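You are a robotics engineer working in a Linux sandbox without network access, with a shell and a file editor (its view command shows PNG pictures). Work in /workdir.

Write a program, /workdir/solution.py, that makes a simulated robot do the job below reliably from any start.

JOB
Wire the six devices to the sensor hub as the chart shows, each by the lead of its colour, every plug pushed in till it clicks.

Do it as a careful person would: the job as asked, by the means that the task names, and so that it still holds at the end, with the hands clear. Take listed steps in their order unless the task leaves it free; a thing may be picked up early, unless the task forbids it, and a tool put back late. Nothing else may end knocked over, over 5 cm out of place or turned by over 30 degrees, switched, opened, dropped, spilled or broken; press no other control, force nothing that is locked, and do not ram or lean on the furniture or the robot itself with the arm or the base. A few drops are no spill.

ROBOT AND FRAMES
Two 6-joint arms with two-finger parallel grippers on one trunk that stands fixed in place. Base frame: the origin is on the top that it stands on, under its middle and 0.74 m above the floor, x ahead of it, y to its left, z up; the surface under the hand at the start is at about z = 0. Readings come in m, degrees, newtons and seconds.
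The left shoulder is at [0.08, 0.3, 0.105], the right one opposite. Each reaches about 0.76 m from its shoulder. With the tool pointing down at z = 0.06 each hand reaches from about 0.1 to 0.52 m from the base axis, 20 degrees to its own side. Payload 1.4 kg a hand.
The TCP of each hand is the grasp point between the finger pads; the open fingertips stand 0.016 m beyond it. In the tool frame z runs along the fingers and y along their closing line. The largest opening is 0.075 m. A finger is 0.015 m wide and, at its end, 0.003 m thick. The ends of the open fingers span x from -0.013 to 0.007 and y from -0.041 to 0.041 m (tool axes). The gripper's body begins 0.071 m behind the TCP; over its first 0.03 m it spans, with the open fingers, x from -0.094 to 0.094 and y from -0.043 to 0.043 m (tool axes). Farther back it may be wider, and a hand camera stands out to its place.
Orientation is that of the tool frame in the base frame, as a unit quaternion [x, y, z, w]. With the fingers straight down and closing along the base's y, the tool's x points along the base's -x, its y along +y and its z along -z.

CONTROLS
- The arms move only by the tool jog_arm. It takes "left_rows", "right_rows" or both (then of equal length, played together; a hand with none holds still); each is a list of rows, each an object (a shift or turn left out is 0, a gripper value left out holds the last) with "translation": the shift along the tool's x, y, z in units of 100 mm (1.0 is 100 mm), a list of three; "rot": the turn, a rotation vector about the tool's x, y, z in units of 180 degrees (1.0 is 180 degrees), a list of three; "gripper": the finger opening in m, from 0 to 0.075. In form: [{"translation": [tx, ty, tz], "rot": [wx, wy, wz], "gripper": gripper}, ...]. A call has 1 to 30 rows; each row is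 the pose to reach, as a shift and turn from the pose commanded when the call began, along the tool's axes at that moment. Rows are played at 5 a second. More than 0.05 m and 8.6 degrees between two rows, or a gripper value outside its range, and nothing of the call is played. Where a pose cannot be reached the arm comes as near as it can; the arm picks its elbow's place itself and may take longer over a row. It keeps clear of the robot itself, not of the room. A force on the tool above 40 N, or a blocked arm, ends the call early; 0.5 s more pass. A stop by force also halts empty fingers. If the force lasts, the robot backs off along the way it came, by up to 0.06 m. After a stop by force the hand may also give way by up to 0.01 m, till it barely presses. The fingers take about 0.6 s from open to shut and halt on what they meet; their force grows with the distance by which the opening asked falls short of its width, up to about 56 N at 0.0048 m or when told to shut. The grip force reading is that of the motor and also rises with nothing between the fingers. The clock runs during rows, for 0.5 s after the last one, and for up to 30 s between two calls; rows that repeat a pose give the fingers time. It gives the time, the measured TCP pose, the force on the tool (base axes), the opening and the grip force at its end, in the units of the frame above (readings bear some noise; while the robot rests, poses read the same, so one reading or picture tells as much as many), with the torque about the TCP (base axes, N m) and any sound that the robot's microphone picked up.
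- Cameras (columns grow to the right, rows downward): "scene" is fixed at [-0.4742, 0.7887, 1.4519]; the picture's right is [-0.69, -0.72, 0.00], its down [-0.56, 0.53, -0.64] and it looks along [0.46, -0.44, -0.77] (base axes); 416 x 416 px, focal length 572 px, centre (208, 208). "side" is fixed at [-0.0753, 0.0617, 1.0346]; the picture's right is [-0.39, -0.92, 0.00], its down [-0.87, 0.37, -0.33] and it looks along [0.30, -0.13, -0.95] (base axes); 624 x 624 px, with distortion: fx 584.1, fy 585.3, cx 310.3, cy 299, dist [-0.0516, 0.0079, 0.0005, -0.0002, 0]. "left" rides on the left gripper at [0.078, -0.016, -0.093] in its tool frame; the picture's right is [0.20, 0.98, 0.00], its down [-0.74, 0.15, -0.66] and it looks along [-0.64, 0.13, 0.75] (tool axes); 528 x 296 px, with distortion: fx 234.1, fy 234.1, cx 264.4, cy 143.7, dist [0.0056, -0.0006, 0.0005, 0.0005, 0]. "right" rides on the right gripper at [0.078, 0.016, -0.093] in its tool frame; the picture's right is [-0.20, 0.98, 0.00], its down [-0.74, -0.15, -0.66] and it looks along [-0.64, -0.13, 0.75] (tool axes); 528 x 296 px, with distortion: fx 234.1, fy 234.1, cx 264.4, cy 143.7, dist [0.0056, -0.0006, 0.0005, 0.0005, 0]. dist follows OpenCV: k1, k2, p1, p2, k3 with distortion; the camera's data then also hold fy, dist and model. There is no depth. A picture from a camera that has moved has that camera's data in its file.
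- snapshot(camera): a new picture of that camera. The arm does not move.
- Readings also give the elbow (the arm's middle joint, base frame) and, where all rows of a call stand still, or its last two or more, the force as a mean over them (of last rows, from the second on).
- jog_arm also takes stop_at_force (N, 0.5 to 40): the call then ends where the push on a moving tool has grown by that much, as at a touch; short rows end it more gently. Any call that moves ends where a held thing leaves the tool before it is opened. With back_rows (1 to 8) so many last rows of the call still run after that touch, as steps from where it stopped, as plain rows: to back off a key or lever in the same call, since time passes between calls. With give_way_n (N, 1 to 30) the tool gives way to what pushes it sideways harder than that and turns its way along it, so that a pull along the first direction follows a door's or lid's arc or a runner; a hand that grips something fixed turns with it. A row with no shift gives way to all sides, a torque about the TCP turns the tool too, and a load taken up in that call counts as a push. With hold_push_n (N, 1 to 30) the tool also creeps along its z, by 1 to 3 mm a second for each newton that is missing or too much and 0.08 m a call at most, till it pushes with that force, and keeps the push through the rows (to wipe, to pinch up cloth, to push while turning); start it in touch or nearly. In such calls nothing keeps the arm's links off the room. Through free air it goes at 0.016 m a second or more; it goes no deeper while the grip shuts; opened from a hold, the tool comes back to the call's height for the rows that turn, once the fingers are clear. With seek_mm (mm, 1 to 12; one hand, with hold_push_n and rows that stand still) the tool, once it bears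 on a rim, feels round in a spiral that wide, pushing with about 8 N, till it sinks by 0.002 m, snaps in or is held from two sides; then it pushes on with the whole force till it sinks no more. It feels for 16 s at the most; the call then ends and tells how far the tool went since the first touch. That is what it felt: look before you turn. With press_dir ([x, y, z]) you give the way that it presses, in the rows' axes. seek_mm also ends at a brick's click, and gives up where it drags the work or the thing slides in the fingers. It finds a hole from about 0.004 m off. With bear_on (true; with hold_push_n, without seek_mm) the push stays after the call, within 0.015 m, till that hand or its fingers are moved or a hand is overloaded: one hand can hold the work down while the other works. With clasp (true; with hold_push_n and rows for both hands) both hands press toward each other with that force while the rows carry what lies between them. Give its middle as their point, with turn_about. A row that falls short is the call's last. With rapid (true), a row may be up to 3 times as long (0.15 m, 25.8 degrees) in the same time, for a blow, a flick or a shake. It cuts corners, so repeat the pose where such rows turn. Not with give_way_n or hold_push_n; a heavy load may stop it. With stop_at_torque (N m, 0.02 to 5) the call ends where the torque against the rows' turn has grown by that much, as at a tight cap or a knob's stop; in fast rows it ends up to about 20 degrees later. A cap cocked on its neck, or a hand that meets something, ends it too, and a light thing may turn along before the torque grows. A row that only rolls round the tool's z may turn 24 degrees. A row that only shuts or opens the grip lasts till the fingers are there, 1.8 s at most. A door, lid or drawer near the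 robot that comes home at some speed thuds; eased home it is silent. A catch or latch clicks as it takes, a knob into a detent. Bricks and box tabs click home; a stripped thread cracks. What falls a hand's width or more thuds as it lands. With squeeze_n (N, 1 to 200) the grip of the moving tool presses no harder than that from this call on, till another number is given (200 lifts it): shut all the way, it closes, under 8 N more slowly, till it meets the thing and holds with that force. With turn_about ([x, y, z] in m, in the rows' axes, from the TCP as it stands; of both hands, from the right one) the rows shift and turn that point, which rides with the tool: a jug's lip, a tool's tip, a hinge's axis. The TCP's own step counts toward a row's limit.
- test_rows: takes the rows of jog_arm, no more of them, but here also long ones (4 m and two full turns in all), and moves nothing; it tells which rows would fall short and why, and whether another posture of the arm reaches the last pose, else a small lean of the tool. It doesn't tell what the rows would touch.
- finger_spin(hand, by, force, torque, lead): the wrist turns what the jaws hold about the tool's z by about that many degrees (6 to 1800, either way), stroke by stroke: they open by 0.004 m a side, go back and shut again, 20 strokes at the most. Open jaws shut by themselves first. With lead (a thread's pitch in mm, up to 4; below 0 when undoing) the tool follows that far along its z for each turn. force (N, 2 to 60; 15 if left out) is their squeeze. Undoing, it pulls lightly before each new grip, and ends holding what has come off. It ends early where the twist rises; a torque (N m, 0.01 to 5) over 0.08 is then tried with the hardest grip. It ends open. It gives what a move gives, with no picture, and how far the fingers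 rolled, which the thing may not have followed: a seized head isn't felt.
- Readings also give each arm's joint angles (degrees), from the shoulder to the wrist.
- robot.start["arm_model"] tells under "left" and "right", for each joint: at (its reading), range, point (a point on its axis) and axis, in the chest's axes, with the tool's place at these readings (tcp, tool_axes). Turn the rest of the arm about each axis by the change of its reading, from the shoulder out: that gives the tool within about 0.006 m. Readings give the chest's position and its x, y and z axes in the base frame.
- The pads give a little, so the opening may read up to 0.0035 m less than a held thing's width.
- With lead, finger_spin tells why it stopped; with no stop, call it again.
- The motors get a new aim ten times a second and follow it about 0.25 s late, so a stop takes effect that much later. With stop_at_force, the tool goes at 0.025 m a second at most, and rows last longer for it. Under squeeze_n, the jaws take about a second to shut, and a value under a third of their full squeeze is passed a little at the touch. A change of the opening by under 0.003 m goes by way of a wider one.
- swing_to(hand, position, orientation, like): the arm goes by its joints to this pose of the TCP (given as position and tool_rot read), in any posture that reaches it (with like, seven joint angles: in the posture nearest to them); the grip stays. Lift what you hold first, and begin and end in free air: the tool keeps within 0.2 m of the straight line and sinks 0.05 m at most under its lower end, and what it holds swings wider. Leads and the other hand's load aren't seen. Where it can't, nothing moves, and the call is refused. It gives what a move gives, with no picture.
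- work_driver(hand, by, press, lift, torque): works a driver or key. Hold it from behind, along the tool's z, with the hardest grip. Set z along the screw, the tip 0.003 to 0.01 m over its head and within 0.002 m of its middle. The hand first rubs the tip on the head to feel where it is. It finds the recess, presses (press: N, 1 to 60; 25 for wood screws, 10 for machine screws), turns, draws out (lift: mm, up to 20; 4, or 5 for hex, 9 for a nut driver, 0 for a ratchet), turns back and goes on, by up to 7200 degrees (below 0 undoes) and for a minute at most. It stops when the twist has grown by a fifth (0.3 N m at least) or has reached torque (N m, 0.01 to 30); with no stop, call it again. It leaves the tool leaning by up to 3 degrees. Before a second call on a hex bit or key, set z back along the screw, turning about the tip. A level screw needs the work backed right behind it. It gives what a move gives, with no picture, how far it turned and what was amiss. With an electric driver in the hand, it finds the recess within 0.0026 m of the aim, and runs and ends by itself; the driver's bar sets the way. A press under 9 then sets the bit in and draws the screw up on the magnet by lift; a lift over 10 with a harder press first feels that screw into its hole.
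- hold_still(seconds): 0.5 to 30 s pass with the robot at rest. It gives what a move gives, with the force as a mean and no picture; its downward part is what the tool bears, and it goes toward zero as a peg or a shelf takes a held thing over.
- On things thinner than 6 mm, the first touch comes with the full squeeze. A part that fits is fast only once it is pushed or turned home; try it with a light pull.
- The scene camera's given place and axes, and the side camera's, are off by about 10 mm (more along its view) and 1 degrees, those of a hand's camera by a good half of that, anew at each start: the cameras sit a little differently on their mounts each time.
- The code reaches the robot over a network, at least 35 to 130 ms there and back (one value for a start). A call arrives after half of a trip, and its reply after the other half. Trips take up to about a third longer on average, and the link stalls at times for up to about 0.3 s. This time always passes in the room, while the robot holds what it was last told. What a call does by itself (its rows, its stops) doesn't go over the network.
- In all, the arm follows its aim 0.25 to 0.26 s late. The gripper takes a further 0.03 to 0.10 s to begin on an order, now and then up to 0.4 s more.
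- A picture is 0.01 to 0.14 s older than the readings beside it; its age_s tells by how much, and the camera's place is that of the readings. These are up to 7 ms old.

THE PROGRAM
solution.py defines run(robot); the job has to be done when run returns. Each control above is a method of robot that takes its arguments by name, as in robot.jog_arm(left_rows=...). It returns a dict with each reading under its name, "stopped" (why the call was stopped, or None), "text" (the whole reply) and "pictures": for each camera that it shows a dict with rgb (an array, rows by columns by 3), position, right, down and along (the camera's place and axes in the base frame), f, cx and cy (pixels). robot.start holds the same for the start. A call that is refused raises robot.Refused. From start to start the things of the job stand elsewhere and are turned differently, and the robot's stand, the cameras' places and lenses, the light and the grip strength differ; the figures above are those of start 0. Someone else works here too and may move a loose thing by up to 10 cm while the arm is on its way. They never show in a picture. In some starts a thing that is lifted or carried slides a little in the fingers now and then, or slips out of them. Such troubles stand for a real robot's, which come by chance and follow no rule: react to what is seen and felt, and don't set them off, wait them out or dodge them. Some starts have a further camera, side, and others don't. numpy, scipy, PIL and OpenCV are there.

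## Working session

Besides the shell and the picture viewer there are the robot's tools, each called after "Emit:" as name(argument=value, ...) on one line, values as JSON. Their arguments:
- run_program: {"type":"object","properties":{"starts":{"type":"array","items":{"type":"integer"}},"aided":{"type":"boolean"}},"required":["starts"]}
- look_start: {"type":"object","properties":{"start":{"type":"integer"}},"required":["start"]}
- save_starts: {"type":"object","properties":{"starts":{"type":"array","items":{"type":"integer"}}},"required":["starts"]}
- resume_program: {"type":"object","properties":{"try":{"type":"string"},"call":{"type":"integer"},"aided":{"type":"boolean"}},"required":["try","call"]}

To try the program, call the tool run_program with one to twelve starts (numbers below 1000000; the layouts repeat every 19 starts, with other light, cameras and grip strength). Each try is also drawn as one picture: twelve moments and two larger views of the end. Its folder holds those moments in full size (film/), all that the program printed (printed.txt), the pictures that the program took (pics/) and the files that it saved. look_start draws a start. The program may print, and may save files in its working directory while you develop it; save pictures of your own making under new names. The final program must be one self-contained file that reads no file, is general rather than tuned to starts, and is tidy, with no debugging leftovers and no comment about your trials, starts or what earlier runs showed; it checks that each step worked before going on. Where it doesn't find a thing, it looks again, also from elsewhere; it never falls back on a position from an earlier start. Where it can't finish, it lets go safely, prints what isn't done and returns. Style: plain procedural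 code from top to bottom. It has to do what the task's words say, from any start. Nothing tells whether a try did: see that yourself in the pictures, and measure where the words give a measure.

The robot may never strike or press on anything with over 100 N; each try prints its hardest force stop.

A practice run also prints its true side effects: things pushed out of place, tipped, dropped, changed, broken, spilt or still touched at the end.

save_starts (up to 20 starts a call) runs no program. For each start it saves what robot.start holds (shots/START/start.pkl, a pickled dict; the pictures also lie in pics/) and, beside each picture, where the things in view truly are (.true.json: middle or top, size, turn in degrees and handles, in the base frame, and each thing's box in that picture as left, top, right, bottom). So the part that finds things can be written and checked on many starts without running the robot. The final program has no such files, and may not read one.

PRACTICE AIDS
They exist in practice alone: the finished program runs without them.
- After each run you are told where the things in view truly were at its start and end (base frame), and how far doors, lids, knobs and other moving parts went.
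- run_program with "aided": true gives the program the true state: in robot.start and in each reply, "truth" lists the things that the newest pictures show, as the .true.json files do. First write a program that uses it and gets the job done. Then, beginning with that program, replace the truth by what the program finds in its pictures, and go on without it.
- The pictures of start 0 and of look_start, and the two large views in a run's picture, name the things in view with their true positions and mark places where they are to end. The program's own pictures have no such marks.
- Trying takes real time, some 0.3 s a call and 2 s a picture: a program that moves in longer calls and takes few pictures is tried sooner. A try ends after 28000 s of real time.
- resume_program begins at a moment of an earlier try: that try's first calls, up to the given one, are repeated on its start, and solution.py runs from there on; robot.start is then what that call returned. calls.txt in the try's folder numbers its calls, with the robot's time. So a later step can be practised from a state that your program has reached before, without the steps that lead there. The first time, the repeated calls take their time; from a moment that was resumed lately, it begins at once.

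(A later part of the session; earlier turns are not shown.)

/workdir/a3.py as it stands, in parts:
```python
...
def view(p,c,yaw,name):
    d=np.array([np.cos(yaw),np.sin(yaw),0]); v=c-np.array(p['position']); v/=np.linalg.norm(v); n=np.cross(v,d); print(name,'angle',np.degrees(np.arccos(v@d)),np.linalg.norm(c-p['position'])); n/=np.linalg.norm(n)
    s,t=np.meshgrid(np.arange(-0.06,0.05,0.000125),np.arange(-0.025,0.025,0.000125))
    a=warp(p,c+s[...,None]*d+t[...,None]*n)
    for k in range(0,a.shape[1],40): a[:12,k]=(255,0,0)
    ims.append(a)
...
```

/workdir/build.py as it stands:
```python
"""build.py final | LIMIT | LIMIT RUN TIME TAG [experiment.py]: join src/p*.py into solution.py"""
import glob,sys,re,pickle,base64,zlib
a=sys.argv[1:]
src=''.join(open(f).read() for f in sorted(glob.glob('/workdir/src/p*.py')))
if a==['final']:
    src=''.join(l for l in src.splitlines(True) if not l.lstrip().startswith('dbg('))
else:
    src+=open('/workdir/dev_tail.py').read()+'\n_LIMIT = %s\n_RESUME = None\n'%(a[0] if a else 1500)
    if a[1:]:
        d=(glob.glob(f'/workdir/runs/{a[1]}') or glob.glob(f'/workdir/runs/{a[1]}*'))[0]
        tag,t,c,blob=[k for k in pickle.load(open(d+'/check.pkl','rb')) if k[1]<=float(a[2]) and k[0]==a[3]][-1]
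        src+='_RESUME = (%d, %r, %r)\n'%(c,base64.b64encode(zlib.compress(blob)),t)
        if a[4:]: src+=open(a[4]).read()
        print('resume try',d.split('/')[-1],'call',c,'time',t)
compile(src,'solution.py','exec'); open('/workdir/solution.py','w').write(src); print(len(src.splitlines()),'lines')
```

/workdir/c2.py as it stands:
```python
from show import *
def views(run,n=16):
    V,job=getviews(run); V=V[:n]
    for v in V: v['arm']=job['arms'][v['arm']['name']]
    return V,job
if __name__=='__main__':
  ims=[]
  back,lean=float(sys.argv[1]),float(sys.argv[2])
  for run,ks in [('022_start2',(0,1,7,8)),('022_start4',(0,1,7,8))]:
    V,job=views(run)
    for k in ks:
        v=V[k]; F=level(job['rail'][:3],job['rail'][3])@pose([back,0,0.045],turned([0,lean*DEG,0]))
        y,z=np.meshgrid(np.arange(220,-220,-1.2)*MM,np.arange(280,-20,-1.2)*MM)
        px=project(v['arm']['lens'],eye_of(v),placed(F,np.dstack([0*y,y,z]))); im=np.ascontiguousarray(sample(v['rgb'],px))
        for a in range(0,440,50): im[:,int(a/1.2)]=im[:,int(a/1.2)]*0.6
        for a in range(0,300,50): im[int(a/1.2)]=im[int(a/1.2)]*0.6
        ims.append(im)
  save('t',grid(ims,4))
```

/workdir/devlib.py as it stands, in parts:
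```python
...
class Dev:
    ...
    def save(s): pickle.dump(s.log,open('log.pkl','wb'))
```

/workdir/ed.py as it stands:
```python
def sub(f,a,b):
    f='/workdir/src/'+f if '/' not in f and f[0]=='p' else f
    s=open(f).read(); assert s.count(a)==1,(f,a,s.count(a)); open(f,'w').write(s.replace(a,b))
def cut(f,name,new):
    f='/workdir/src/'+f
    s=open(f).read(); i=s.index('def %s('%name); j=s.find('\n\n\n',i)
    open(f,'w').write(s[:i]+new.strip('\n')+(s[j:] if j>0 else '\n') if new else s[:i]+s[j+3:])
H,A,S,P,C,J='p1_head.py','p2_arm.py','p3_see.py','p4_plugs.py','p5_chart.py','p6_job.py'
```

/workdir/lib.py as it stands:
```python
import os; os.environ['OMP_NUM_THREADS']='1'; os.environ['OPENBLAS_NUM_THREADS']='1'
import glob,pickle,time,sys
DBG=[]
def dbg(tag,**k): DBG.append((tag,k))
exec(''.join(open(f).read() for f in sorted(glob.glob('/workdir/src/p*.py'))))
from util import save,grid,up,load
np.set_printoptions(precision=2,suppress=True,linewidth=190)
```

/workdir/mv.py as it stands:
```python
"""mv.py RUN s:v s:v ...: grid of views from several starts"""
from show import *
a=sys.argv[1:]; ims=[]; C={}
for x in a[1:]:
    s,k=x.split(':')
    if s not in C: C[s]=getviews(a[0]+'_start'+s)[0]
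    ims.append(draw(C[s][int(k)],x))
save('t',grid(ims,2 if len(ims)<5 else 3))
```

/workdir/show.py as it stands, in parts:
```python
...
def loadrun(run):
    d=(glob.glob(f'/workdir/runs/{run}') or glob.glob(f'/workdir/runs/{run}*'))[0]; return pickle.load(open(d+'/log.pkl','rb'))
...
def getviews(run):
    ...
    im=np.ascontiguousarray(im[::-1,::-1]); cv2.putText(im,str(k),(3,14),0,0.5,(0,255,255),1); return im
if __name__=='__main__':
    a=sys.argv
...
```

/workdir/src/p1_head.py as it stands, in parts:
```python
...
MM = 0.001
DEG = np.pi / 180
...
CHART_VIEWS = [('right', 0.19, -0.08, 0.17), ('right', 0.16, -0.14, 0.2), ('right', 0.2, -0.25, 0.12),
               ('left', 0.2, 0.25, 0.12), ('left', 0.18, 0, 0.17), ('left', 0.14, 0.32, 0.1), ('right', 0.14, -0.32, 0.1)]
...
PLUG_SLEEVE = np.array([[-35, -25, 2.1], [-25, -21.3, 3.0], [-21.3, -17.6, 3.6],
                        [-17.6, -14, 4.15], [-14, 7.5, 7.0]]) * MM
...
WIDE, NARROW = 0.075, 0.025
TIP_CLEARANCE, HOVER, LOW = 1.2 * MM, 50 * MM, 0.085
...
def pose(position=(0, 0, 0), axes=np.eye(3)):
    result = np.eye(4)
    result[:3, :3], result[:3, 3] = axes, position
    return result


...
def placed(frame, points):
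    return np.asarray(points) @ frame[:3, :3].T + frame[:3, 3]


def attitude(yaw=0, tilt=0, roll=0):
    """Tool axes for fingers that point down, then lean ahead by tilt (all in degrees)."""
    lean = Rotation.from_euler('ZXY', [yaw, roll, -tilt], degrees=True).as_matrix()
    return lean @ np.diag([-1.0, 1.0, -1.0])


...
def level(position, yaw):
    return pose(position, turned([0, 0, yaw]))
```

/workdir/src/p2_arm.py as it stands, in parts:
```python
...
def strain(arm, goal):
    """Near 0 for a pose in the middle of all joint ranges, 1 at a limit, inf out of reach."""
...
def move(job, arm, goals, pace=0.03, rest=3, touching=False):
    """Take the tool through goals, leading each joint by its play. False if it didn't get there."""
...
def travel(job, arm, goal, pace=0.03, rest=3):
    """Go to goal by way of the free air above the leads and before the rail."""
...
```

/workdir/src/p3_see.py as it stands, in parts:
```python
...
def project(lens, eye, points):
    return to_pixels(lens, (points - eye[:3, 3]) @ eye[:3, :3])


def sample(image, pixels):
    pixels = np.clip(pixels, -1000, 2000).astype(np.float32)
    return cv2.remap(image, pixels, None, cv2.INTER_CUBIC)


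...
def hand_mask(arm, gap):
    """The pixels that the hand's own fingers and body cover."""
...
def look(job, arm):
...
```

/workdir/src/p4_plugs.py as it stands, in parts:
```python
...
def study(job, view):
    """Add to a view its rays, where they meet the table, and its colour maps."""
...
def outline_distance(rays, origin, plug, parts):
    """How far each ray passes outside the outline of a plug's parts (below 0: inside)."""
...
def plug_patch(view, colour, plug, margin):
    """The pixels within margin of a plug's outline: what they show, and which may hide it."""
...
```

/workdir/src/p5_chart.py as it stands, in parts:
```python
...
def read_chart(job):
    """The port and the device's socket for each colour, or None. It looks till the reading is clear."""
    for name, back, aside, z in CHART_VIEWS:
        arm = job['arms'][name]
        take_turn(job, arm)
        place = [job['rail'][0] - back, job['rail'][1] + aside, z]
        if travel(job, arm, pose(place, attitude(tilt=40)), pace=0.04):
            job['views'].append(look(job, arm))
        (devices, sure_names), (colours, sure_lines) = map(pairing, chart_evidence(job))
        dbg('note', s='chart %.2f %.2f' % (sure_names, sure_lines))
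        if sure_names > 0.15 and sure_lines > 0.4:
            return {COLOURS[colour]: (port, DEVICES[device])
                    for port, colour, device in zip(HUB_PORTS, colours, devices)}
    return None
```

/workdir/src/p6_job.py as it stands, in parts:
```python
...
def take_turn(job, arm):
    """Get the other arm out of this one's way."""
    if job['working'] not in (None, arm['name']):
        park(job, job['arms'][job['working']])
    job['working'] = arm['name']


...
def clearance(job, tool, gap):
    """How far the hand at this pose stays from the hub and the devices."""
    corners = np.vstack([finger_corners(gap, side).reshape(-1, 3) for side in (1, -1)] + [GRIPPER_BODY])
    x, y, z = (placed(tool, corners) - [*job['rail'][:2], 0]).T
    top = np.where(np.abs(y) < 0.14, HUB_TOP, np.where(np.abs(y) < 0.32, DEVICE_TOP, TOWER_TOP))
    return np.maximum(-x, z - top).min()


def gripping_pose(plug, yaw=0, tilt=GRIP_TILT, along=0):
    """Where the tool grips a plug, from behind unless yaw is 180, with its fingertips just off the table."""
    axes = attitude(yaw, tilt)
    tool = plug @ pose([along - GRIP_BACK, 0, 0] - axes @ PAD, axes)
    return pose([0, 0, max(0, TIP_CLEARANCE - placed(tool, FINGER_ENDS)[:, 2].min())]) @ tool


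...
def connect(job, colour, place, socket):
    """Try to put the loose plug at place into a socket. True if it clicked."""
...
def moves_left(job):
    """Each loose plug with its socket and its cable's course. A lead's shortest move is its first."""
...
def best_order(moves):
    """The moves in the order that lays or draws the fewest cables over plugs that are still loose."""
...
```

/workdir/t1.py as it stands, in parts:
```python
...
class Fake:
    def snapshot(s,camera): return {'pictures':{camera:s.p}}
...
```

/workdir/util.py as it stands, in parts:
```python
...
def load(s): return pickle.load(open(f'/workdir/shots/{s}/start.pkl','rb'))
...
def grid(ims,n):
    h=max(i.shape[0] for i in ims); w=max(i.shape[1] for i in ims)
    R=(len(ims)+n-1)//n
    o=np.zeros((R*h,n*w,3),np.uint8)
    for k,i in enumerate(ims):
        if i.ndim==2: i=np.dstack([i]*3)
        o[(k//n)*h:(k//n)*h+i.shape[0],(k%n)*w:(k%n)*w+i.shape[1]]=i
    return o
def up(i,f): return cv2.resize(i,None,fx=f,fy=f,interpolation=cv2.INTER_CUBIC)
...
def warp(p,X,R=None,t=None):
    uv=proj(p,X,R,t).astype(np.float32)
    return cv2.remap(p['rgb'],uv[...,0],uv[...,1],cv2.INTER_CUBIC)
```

```bash
cd /workdir && python3 - <<'E'
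from show import *
for run in ['022_start0','022_start2','022_start3','022_start4','022_start6','022_start13','019_start1','019_start8']:
    L,st,job=loadrun(run)
    print(run[4:],' '.join('%s%d'%(d['colour'][:2]+d['colour'][3],d['socket']) for tag,t,c,d,_ in L if tag=='filled'))
import json
for s in range(19):
    T=json.load(open(sorted(glob.glob('shots/%d/**/*scene.true.json'%s,recursive=True))[0]))
    T=T if isinstance(T,list) else T['things']
    if s==0: print([t['name'] for t in T])
    print(s,' '.join('%s(%.0f,%.0f)'%(t['name'][:2],t['centre'][0]*1e3,t['centre'][1]*1e3) for t in sorted(T,key=lambda t:-t['centre'][1]) if 'plug' in t['name']))
E
ls runs/022_start2 runs/022_start2/film | head -40
```

```text
start0 yel3 gry4 gry0 orn2 yel1 pup7 orn6 ble9 ble5 gre10 pup11 gre8
start2 yel3 gry4 gry0 orn2 yel1 pup7 orn6 ble9 ble5 gre10 gre8
start3 yel3 gry4 gry0 orn2 yel1 pup7 ble9
start4 yel3 gry4 orn2 gry0 yel1 pup7 ble9 ble5 orn6 gre10 gre8 pup11
start6 yel3 gry4 orn2 gry0 yel1 pup7 orn6 ble9 ble5 gre10 pup11 gre8
start13 orn2 yel3 gry4 gry0 yel1 pup7 ble9 gre10 ble5 gre8 pup11 orn6
start1 gry0 yel3 gry4 orn2 yel1 pup7 ble9 gre10 gre8 pup11 ble5 orn6
start8 orn2 yel3 gry4 gry0 yel1 pup7 orn6 ble9 ble5 gre10 gre8 pup11
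['grey lead', 'grey plug', 'grey plug', 'yellow lead', 'yellow plug', 'yellow plug', 'orange lead', 'orange plug', 'orange plug', 'blue lead', 'blue plug', 'blue plug', 'green lead', 'green plug', 'green plug', 'purple lead']
0 or(334,373) or(347,310) gr(345,223) gr(348,159) ye(337,93) ye(329,24) bl(317,-186) bl(284,-241) gr(318,-330) gr(339,-390)
1 or(368,292) or(356,229) gr(262,158) gr(290,141) ye(300,10) ye(290,-49) bl(364,-244) bl(360,-302) gr(308,-404) gr(274,-458)
2 or(373,333) or(373,269) gr(331,201) gr(355,142) ye(336,46) ye(357,-15) bl(380,-201) bl(351,-258) gr(409,-324) gr(423,-387)
3 or(347,392) or(379,337) gr(319,213) gr(329,150) ye(353,85) ye(369,23) bl(357,-166) bl(370,-228) gr(350,-277) gr(358,-341)
4 or(394,320) or(360,266) gr(385,208) gr(407,148) ye(341,31) ye(366,-25) bl(385,-179) bl(355,-236) gr(323,-305) gr(326,-369)
5 or(409,376) or(418,313) gr(339,214) gr(336,150) ye(417,54) ye(407,-10) bl(375,-236) bl(383,-300) gr(316,-325) gr(343,-383)
6 or(391,413) or(387,349) gr(398,235) gr(430,189) ye(410,80) ye(399,18) bl(381,-176) bl(354,-235) gr(414,-284) gr(412,-348)
7 or(396,374) or(387,311) gr(286,227) gr(315,160) ye(411,139) ye(403,76) bl(347,-156) bl(349,-220) gr(402,-308) gr(392,-371)
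8 or(359,316) or(332,258) gr(282,151) gr(313,95) ye(412,73) ye(412,9) bl(391,-184) bl(379,-245) gr(330,-313) gr(312,-375)
9 or(398,269) or(403,205) gr(367,169) gr(362,105) ye(352,14) ye(342,-48) bl(340,-230) bl(341,-294) gr(414,-329) gr(389,-388)
10 or(401,351) or(432,294) gr(356,215) gr(360,145) ye(360,43) ye(336,-17) bl(335,-209) bl(305,-265) gr(397,-363) gr(408,-427)
11 or(358,391) or(364,328) gr(374,277) gr(376,213) ye(334,146) ye(329,82) bl(383,-107) bl(406,-166) gr(377,-265) gr(402,-324)
12 or(375,338) or(414,287) gr(319,153) gr(312,100) ye(353,32) ye(331,-24) bl(284,-162) bl(262,-222) gr(336,-358) gr(311,-417)
13 or(388,195) or(413,136) gr(378,43) ye(390,10) gr(373,-21) ye(390,-54) bl(389,-249) bl(421,-305) gr(376,-398) gr(384,-462)
14 or(376,411) or(338,359) gr(385,299) gr(412,245) ye(358,147) ye(358,85) bl(418,-115) gr(319,-139) bl(412,-178) gr(294,-199)
15 or(404,351) or(415,288) gr(339,199) gr(318,139) ye(409,105) ye(398,42) bl(364,-177) bl(339,-242) gr(303,-360) gr(326,-420)
16 or(420,362) or(396,303) gr(422,217) gr(387,163) ye(365,103) ye(341,44) bl(365,-169) bl(335,-226) gr(418,-234) gr(406,-298)
17 or(413,369) or(420,306) gr(369,201) gr(379,138) ye(403,51) ye(369,-2) bl(342,-184) bl(365,-244) gr(423,-343) gr(418,-407)
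18 or(404,282) gr(342,231) or(424,223) gr(358,168) ye(379,96) ye(333,47) bl(345,-136) bl(377,-192) gr(379,-327) gr(354,-385)
runs/022_start2:
calls.txt
check.pkl
film
film.png
log.pkl
pics
printed.txt
solution.py

runs/022_start2/film:
00_0s.png
01_37s.png
02_74s.png
03_99s.png
04_146s.png
05_205s.png
06_288s.png
07_398s.png
08_554s.png
09_650s.png
10_758s.png
11_851s.png
```

```bash
cd /workdir && python3 - <<'E'
from lib import *
fs=sorted(glob.glob('runs/022_start2/film/*.png'))
ims=[cv2.imread(f)[...,::-1] for f in fs]; print(ims[0].shape)
save('t',grid([ims[k] for k in (3,4,5,6,7,8)],3))
E
```

```text
(400, 640, 3)
```

View /workdir/v/t.png

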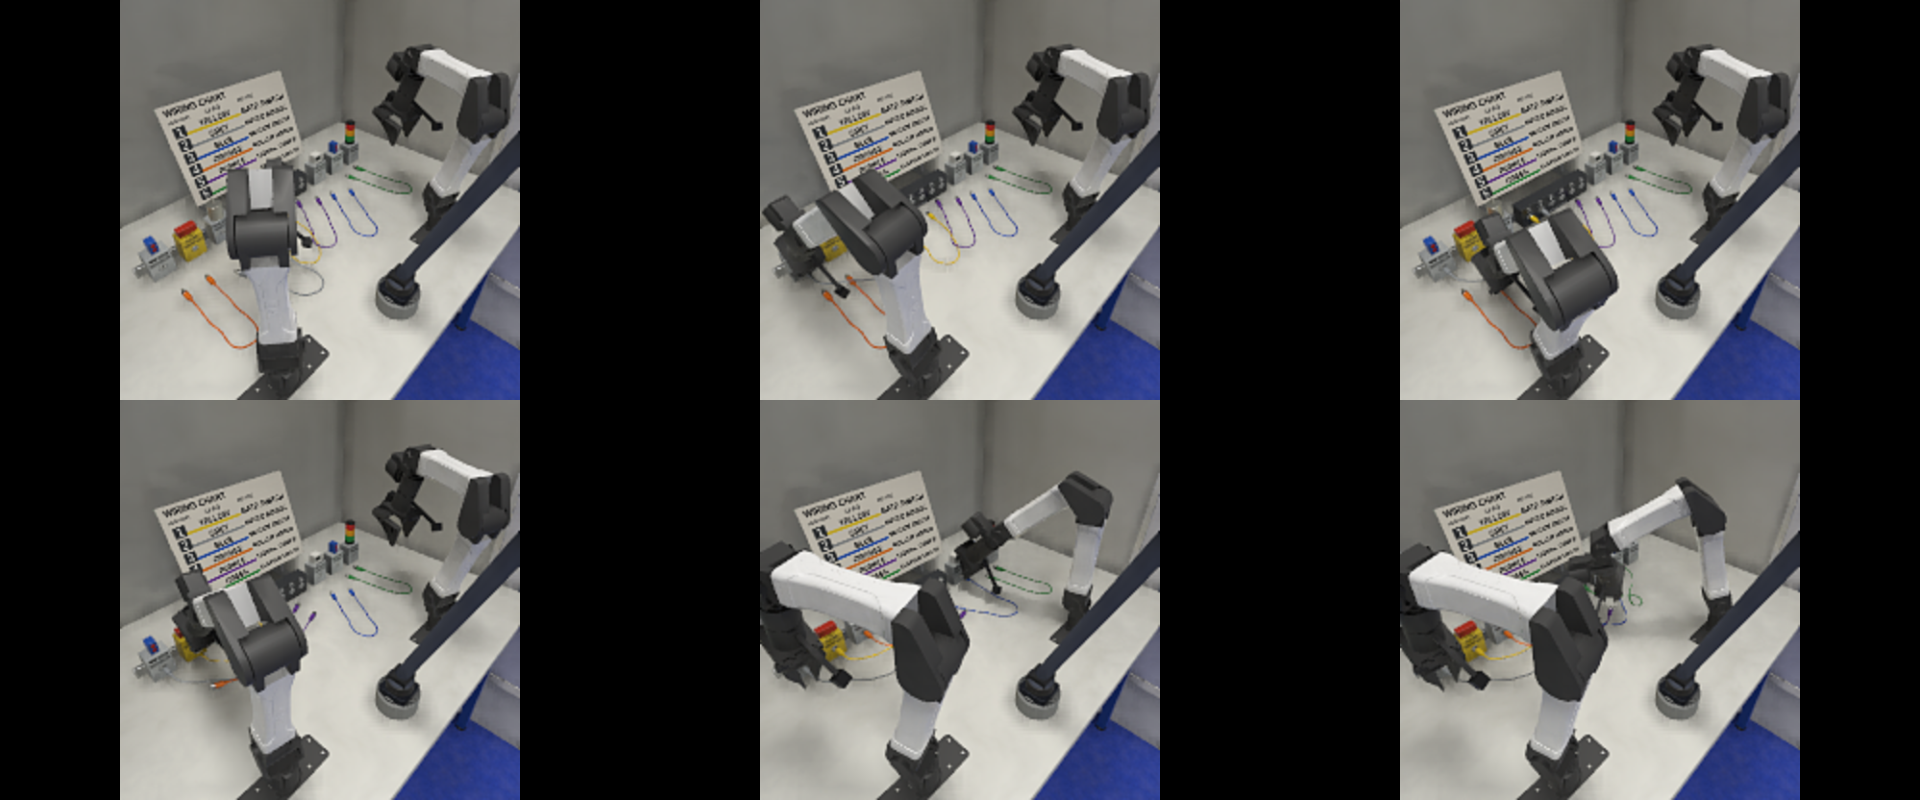

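```bash
cd /workdir && python3 br.py 022_start2 230 420 | cut -c1-220
```

```text
== 022_start2 :0/3/8/13 OK
250 v40 yell 404,-44 y-8 m0.01 >s1 l hov41 m0.01 p-2/0 E0,15,22,25,28,35>0 G0.2 m0.01 A0.1 m0.29 L44:3/7/13 OK
293 v45 purp 420,-74 y-66 m0.02 >s7 l hov46 m0.01 p-2 E0,15,22,25,28,35>0 G0.1 m0.03 A0.4 m0.04 L49:3/7/15 OK
334 v50 oran 342,261 y66 m0.04 >s6 l hov51 m0.02 p-2/0 E37,15,22,30,30,35>26 G0.4 m0.02 A0.1 m0.03 L54:4/8/17 OK
378 v55 blue 349,-260 y-27 m0.01|378,-202 y-26 m0.01 >s9 r hov56 m0.01 p-2/0 E0,15,22,25,28,35>0 G2.7 m0.03 A0.3 m0.04 L59:3/7/13 OK
412 v60 blue 394,-107 y31 m0.01 >s5 r hov61 m0.01 p-1/0 E5,116,95,25,28,35>0
```

```bash
cd /workdir && python3 mv.py 022 2:13 2:40 2:41 2:42 2:45 2:50
```

```text
(no output)
```

View /workdir/v/t.png

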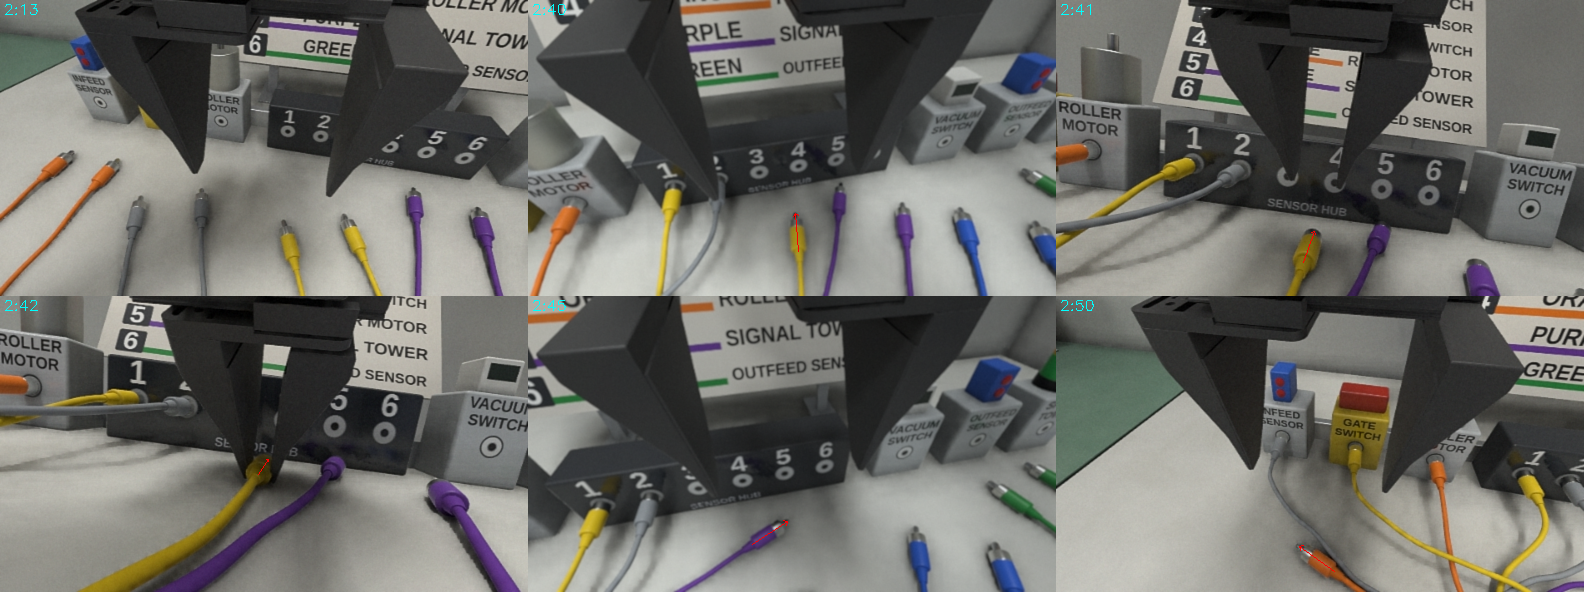

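```bash
cd /workdir && python3 - <<'E'
from ed import *
sub(C,"""    for name, back, aside, z in CHART_VIEWS:
        arm = job['arms'][name]
        take_turn(job, arm)
        place = [job['rail'][0] - back, job['rail'][1] + aside, z]
        if travel(job, arm, pose(place, attitude(tilt=40)), pace=0.04):
            job['views'].append(look(job, arm))
        (devices""","""    for name, back, aside, z in CHART_VIEWS:
        arm = job['arms'][name]
        take_turn(job, arm)
        place = [job['rail'][0] - back, job['rail'][1] + aside, z]
        if travel(job, arm, pose(place, attitude(tilt=55)), pace=0.04):
            job['views'].append(look(job, arm))
        (devices""")
E
cat > x1.py <<'E'


def experiment(job, data):
    global play, take_turn
    right = job['arms']['right']
    move(job, right, [pose([0.27, -0.3, 0.2], attitude(45, 10)), pose([0.27, -0.2, 0.16], attitude(85, 5))], pace=0.04)
    old, n = play, [0]
    def shot():
        cv2.imwrite('w%02d.png' % n[0], job['robot'].snapshot(camera='right')['pictures']['right']['rgb'][::-1, ::-1, ::-1]); n[0] += 1
    def watched(job, arm, commands):
        if arm['opening'] == 0 and len(commands) > 6:
            for k in range(0, len(commands), 6):
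                if not old(job, arm, commands[k:k + 6]): return False
                shot()
            return True
        return old(job, arm, commands)
    shot()
    play = watched
    step = best_order(moves_left(job))[0]
    connect(job, step['colour'], step['plug'], step['socket'])
    shot()
E
python3 build.py 400 022_start2 251 checkpoint x1.py
```

```text
resume try 022_start2 call 165 time 243.7
1429 lines
```

Emit:
resume_program(try="022_start2", call=165, aided=true)

```text
start 2: the program ran to its end; ended at 294 s after 38 calls; force stops 0; side effects: none; picture: runs/023_start2/film.png
truly, at the start (base frame, m): grey lead middle [0.229, 0.125, 0.003]; grey plug middle [0.331, 0.201, 0.007], turned -68.0 degrees; grey plug middle [0.355, 0.142, 0.007], turned -68.0 degrees; yellow lead middle [0.231, -0.026, 0.004]; yellow plug middle [0.336, 0.046, 0.007], turned -68.0 degrees; yellow plug middle [0.357, -0.015, 0.007], turned -70.0 degrees; orange lead middle [0.25, 0.3, 0.003]; orange plug middle [0.373, 0.333, 0.007], turned -89.0 degrees; orange plug middle [0.373, 0.269, 0.007], turned -89.0 degrees; blue lead middle [0.256, -0.175, 0.003]; blue plug middle [0.38, -0.201, 0.007], turned -116.0 degrees; blue plug middle [0.351, -0.258, 0.007], turned -116.0 degrees; green lead middle [0.296, -0.382, 0.003]; green plug middle [0.409, -0.324, 0.007], turned -77.0 degrees; green plug middle [0.423, -0.387, 0.007], turned -77.0 degrees; purple lead middle [0.284, -0.093, 0.004]
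truly, at the end (base frame, m): grey lead middle [0.365, 0.179, 0.018]; grey plug middle [0.453, 0.336, 0.035], turned -86.0 degrees; grey plug middle [0.455, 0.025, 0.035], turned -91.0 degrees; yellow lead middle [0.357, 0.145, 0.019]; yellow plug middle [0.454, 0.067, 0.035], turned -90.0 degrees; yellow plug middle [0.455, 0.247, 0.035], turned -89.0 degrees; orange lead middle [0.321, 0.148, 0.01]; orange plug middle [0.455, 0.157, 0.034], turned -89.0 degrees; orange plug middle [0.345, 0.264, 0.007], turned -24.0 degrees; blue lead middle [0.256, -0.175, 0.003]; blue plug middle [0.38, -0.201, 0.007], turned -116.0 degrees; blue plug middle [0.351, -0.258, 0.007], turned -116.0 degrees; green lead middle [0.296, -0.382, 0.003]; green plug middle [0.409, -0.324, 0.007], turned -77.0 degrees; green plug middle [0.423, -0.387, 0.007], turned -77.0 degrees; purple lead middle [0.351, 0.035, 0.006]
filled 5 clock 294.3
```

```bash
cd /workdir && python3 - <<'E'
from lib import *
fs=sorted(glob.glob('runs/023_start2/w*.png')); print(len(fs))
save('t',grid([cv2.imread(f)[...,::-1] for f in fs[:9]],3))
E
```

```text
7
```

View /workdir/v/t.png

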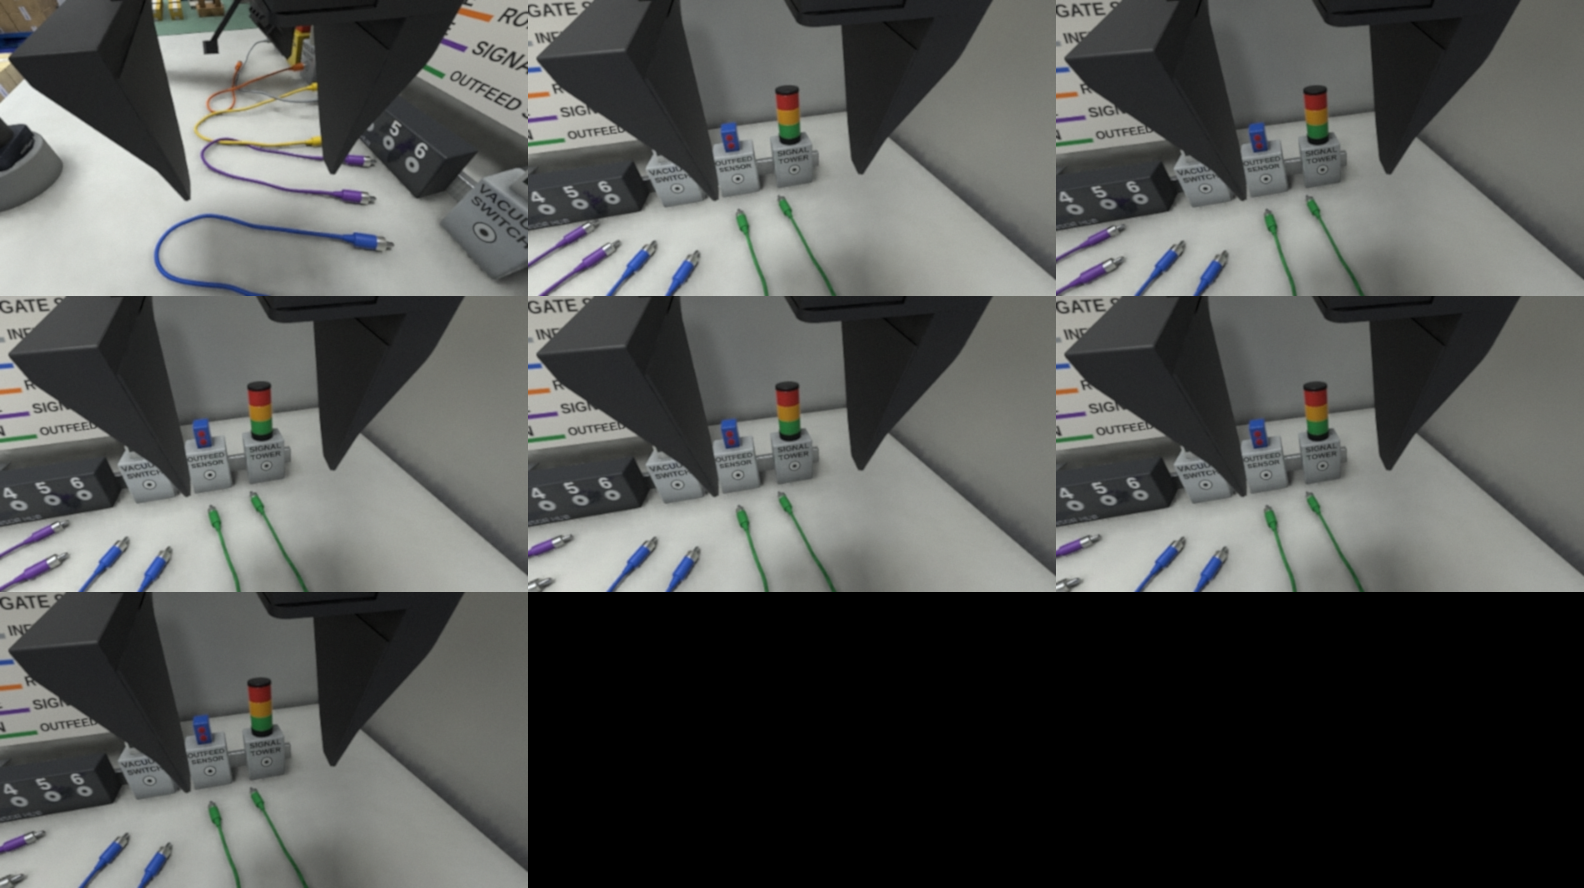

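```bash
cd /workdir && python3 - <<'E'
from lib import *
im=cv2.imread('runs/023_start2/w00.png')[...,::-1]
ims=[up(im[40:220,160:400],3)]
for s in (2,13,14,18):
    st=load(s); P=st['pictures']; p=P.get('side',P['scene']); print(s,list(P))
save('t',ims[0])
import util
T=[]
for s in range(19):
    P=load(s)['pictures']; p=P.get('side',P['scene'])
    y,x=np.meshgrid(np.arange(0.55,-0.55,-0.0028),np.arange(0.5,0.05,-0.0028))
    w=np.ascontiguousarray(util.warp(p,np.dstack([x,y,0*x]))); cv2.putText(w,str(s),(3,14),0,0.5,(0,255,255),1); T.append(w)
save('u',grid(T,4))
E
```

```text
2 ['scene', 'right', 'left', 'side']
13 ['scene', 'right', 'left', 'side']
14 ['scene', 'right', 'left', 'side']
18 ['scene', 'right', 'left', 'side']
```

View /workdir/v/t.png

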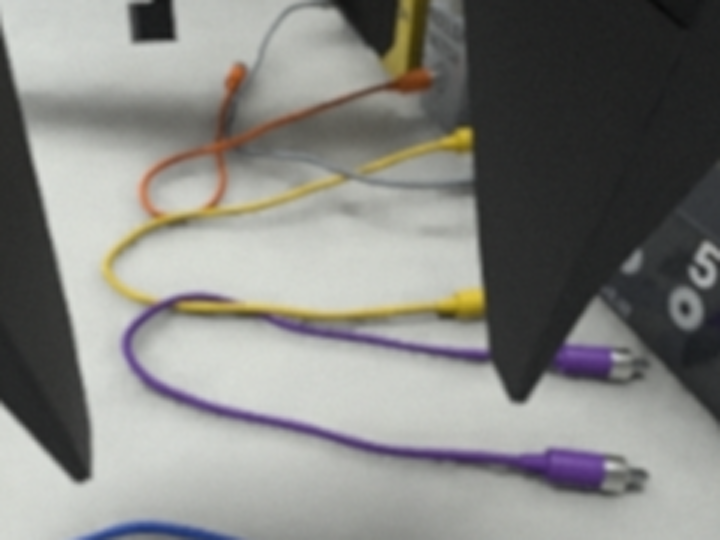

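View /workdir/v/u.png

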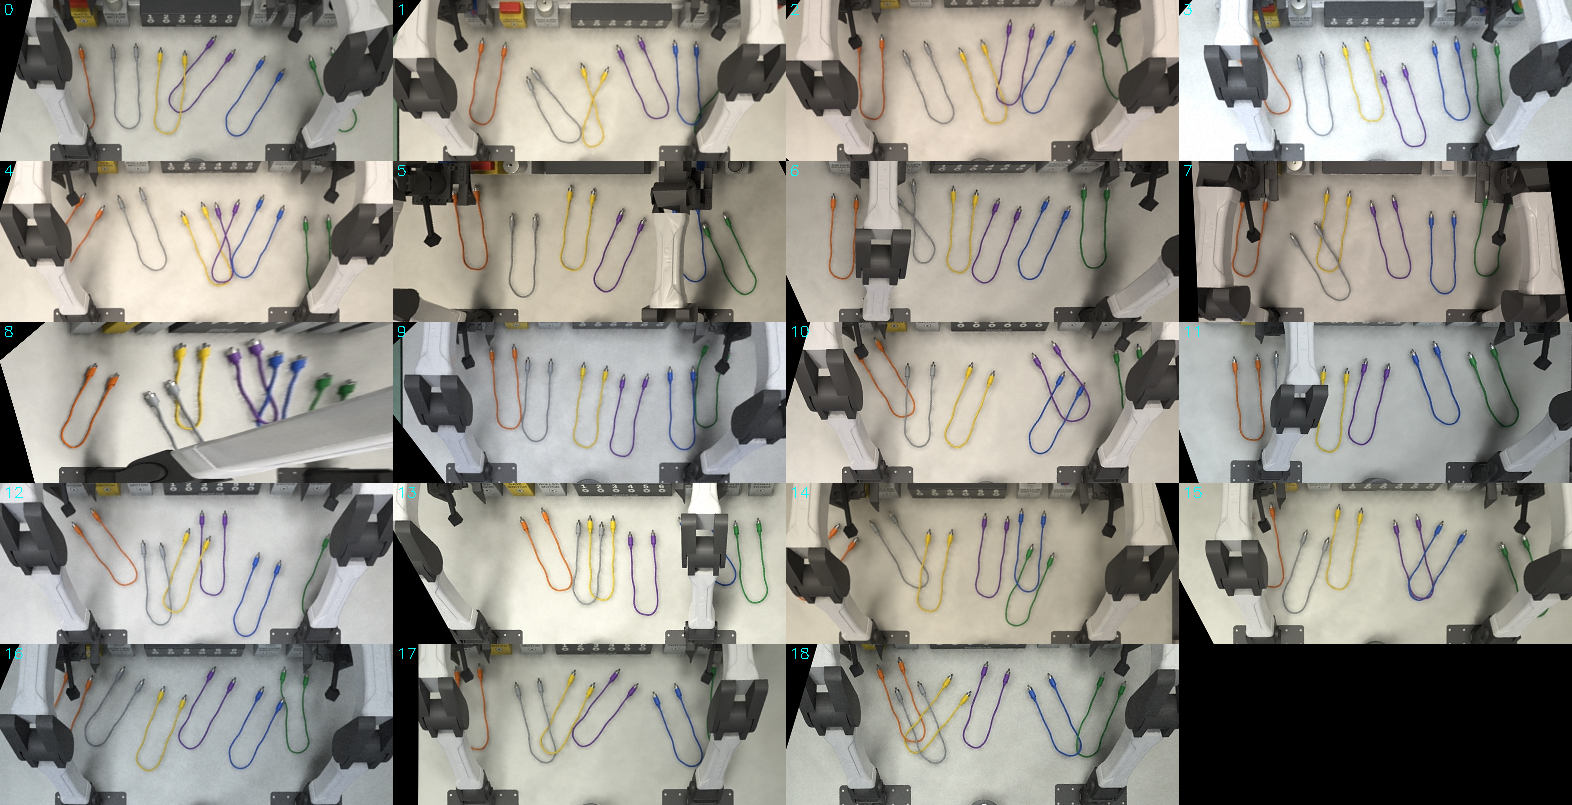

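```bash
cd /workdir; cat > g1.py <<'E'
from c2 import *
V,job=views('022_start2',1); job['rail'][:2]=0.45,0
arm=job['arms']['left']; arm['errors']*=0; print(arm['range']/DEG, arm['zero']/DEG)
for tilt in (39,20,5):
  print('tilt',tilt)
  for x in (0.41,0.36,0.3,0.24):
    row=[]
    for y in (0.5,0.4,0.3,0.2,0.1,0,-0.1):
        ok=[]
        for h in range(-180,180,10):
            tool=gripping_pose(level([x,y,0.007],h*DEG),0,tilt)
            if max(strain(arm,tool),strain(arm,pose([0,0,LOW])@tool))<0.95 and clearance(job,tool,NARROW)>3*MM: ok.append(h)
        row.append('%4d..%4d%s'%(min(ok),max(ok),' ' if len(ok)==(max(ok)-min(ok))//10+1 else '*') if ok else '    --     ')
    print(x,' '.join(row))
E
python3 g1.py
cat > g2.py <<'E'
from show import *
R=[]
for run in sorted(glob.glob('runs/01[459]*')+glob.glob('runs/022*')):
    run=run[5:]; V,job=getviews(run)
    for k,v in enumerate(V):
        for tag,d in v['fits']:
            if tag=='held' and not d.get('carried',True):
                job['rail']=v['rail']; v['hand']=hand_mask(v['arm'],v['gap']); study(job,v); col=d['colour']
                plug=d['plug'] if d['miss']<0.12 else v['eye']@np.linalg.inv(v['arm']['mount'])@d['guess']
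                p=plug_patch(v,col,plug,4*MM); ins=(outline_distance(p['rays'],p['origin'],plug,PLUG_SLEEVE[-1:])<-1.0*MM)
                near=v['rays']@(plug[:3,3]-p['origin'])>0
                full=outline_distance(v['rays'].reshape(-1,3),p['origin'],plug,PLUG_SLEEVE[-1:]).reshape(296,528)<-1*MM
                full&=~v['hand']
                own=(v['maps'][col][full]>0.3).mean() if col!='grey' else 1-v['vivid'][full].mean()
                c=project(v['arm']['lens'],v['eye'],plug[:3,3]).astype(int)
                im=np.ascontiguousarray(up(v['rgb'][max(c[1]-45,0):c[1]+35,c[0]-40:c[0]+40][::-1,::-1],2))
                cv2.putText(im,'%s:%d %.2f %.2f'%(run.replace('_start','/')[1:],k,own,d['miss']),(1,12),0,0.4,(0,255,255),1)
                R.append((own,im))
R.sort(key=lambda r:r[0]); print(len(R),np.array([r[0] for r in R])[:60])
save('t',grid([r[1] for r in R[:30]],10))
E
python3 g2.py
```

```text
[[-148.  -88.    2.  -88.    2. -118.]
 [ 173.  118.  175.   88.  178.  118.]] [ 0.29 24.89 72.85 81.86 89.6   0.65]
tilt 39
0.41  -30..  30   -30..  30   -50..  50*  -50..  50   -80..  50   -80..  30   -80..  10 
0.36  -50.. 120   -70.. 110   -90..  90  -110..  70  -120..  50  -130..  40  -120..  10 
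0.3  -50.. 130   -70.. 110   -90..  90  -110..  70  -130..  50  -140..  30  -130..  20 
0.24  -40.. 140   -50.. 110*  -80..  80* -110..  50* -140..  40  -150..  30  -140..  10 
tilt 20
0.41     --          --          --          --       -80..  60*  -80..  30      --     
0.36  -70.. 140   -90.. 120  -100.. 100  -120..  90  -140..  70  -130..  40  -100..   0 
0.3  -60.. 140   -80.. 130  -100.. 100  -130..  80  -140..  60  -150..  50  -130..  10 
0.24  -60.. 150   -70.. 130  -100.. 100* -130..  70  -150..  60  -160..  50  -150..  20 
tilt 5
0.41     --          --          --          --          --          --          --     
0.36  -80.. 150* -100.. 130* -110.. 110* -130.. 100* -150..  80  -160..  70      --     
0.3  -70.. 150   -90.. 140  -120.. 120  -140..  90  -150..  70  -160..  60      --     
0.24  -70.. 160   -90.. 150  -120.. 120  -150..  90  -160..  70  -170..  50  -170..  50 
276 [0.19 0.25 0.32 0.32 0.33 0.34 0.35 0.36 0.39 0.42 0.43 0.46 0.49 0.49 0.49 0.51 0.52 0.53 0.54 0.54 0.55 0.56 0.57 0.57 0.6  0.61 0.61 0.62 0.62 0.62 0.63 0.65 0.67 0.69 0.71 0.73 0.76
 0.76 0.76 0.78 0.78 0.82 0.83 0.83 0.83 0.84 0.86 0.86 0.86 0.88 0.89 0.91 0.92 0.93 0.93 0.93 0.93 0.93 0.93 0.94]
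```

View /workdir/v/t.png

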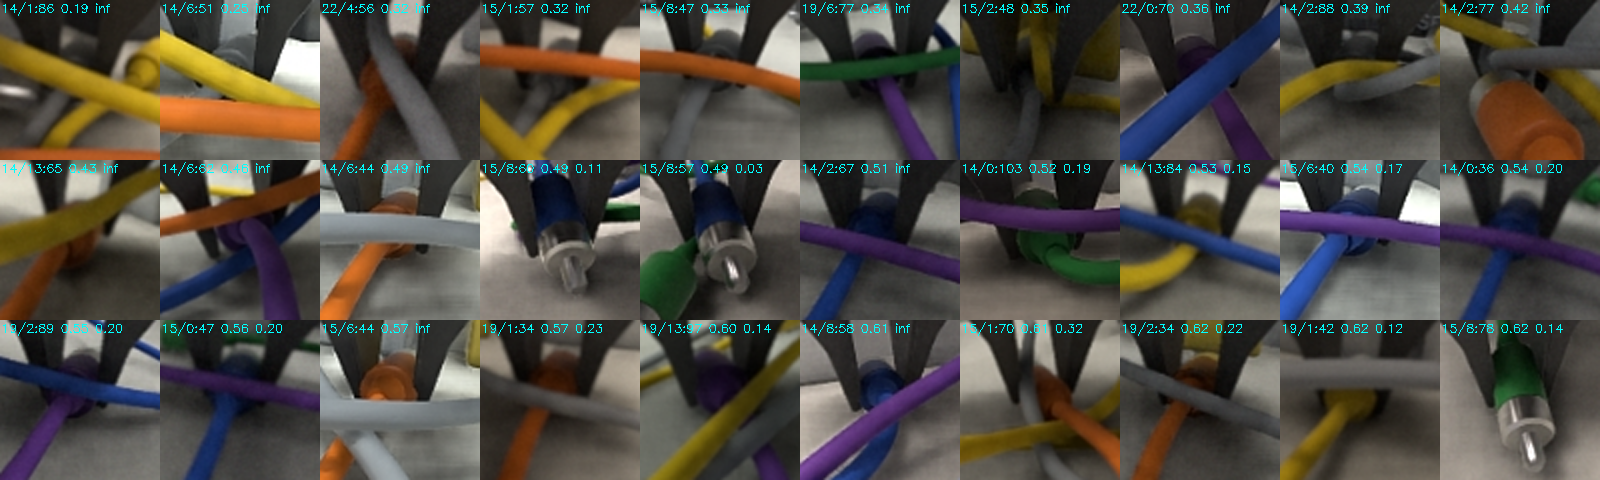

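```bash
cd /workdir && cat > g2.py <<'E'
from show import *
def clear_share(view, colour, plug):
    side, up_ = np.meshgrid(np.arange(-4.5, 4.6, 0.5), np.arange(-2, 8.1, 0.5))
    shade = view['maps'][colour] > 0.3 if colour != 'grey' else ~view['vivid']
    pixels = project(view['arm']['lens'], view['eye'], placed(plug, np.dstack([0 * side - 14, side, up_]) * MM))
    return (sample(shade.astype(np.float32), pixels) > 0.5).mean(1)
if __name__=='__main__':
  R=[]
  for run in sorted(glob.glob('runs/01[459]*')+glob.glob('runs/022*')):
    run=run[5:]; V,job=getviews(run)
    for k,v in enumerate(V):
        for tag,d in v['fits']:
            if tag=='held' and not d.get('carried',True):
                job['rail']=v['rail']; v['hand']=hand_mask(v['arm'],v['gap']); study(job,v); col=d['colour']
                plug=d['plug'] if d['miss']<0.12 else v['eye']@np.linalg.inv(v['arm']['mount'])@d['guess']
                if d['guess'][0,0]>0: continue
                own=np.sort(clear_share(v,col,plug))[-3:].mean()
                c=project(v['arm']['lens'],v['eye'],plug[:3,3]).astype(int)
                im=np.ascontiguousarray(up(v['rgb'][max(c[1]-45,0):c[1]+35,c[0]-40:c[0]+40][::-1,::-1],2))
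                cv2.putText(im,'%s:%d %.2f %.2f'%(run.replace('_start','/')[1:],k,own,d['miss']),(1,12),0,0.4,(0,255,255),1)
                R.append((own,im))
  R.sort(key=lambda r:r[0]); print(len(R),np.array([r[0] for r in R])[:30])
  save('t',grid([r[1] for r in R[:20]],10))
E
python3 g2.py
```

```text
270 [0.42 0.47 0.53 0.56 0.65 0.79 0.81 0.84 0.89 0.93 0.95 0.95 0.95 0.98 1.   1.   1.   1.   1.   1.   1.   1.   1.   1.   1.   1.   1.   1.   1.   1.  ]
```

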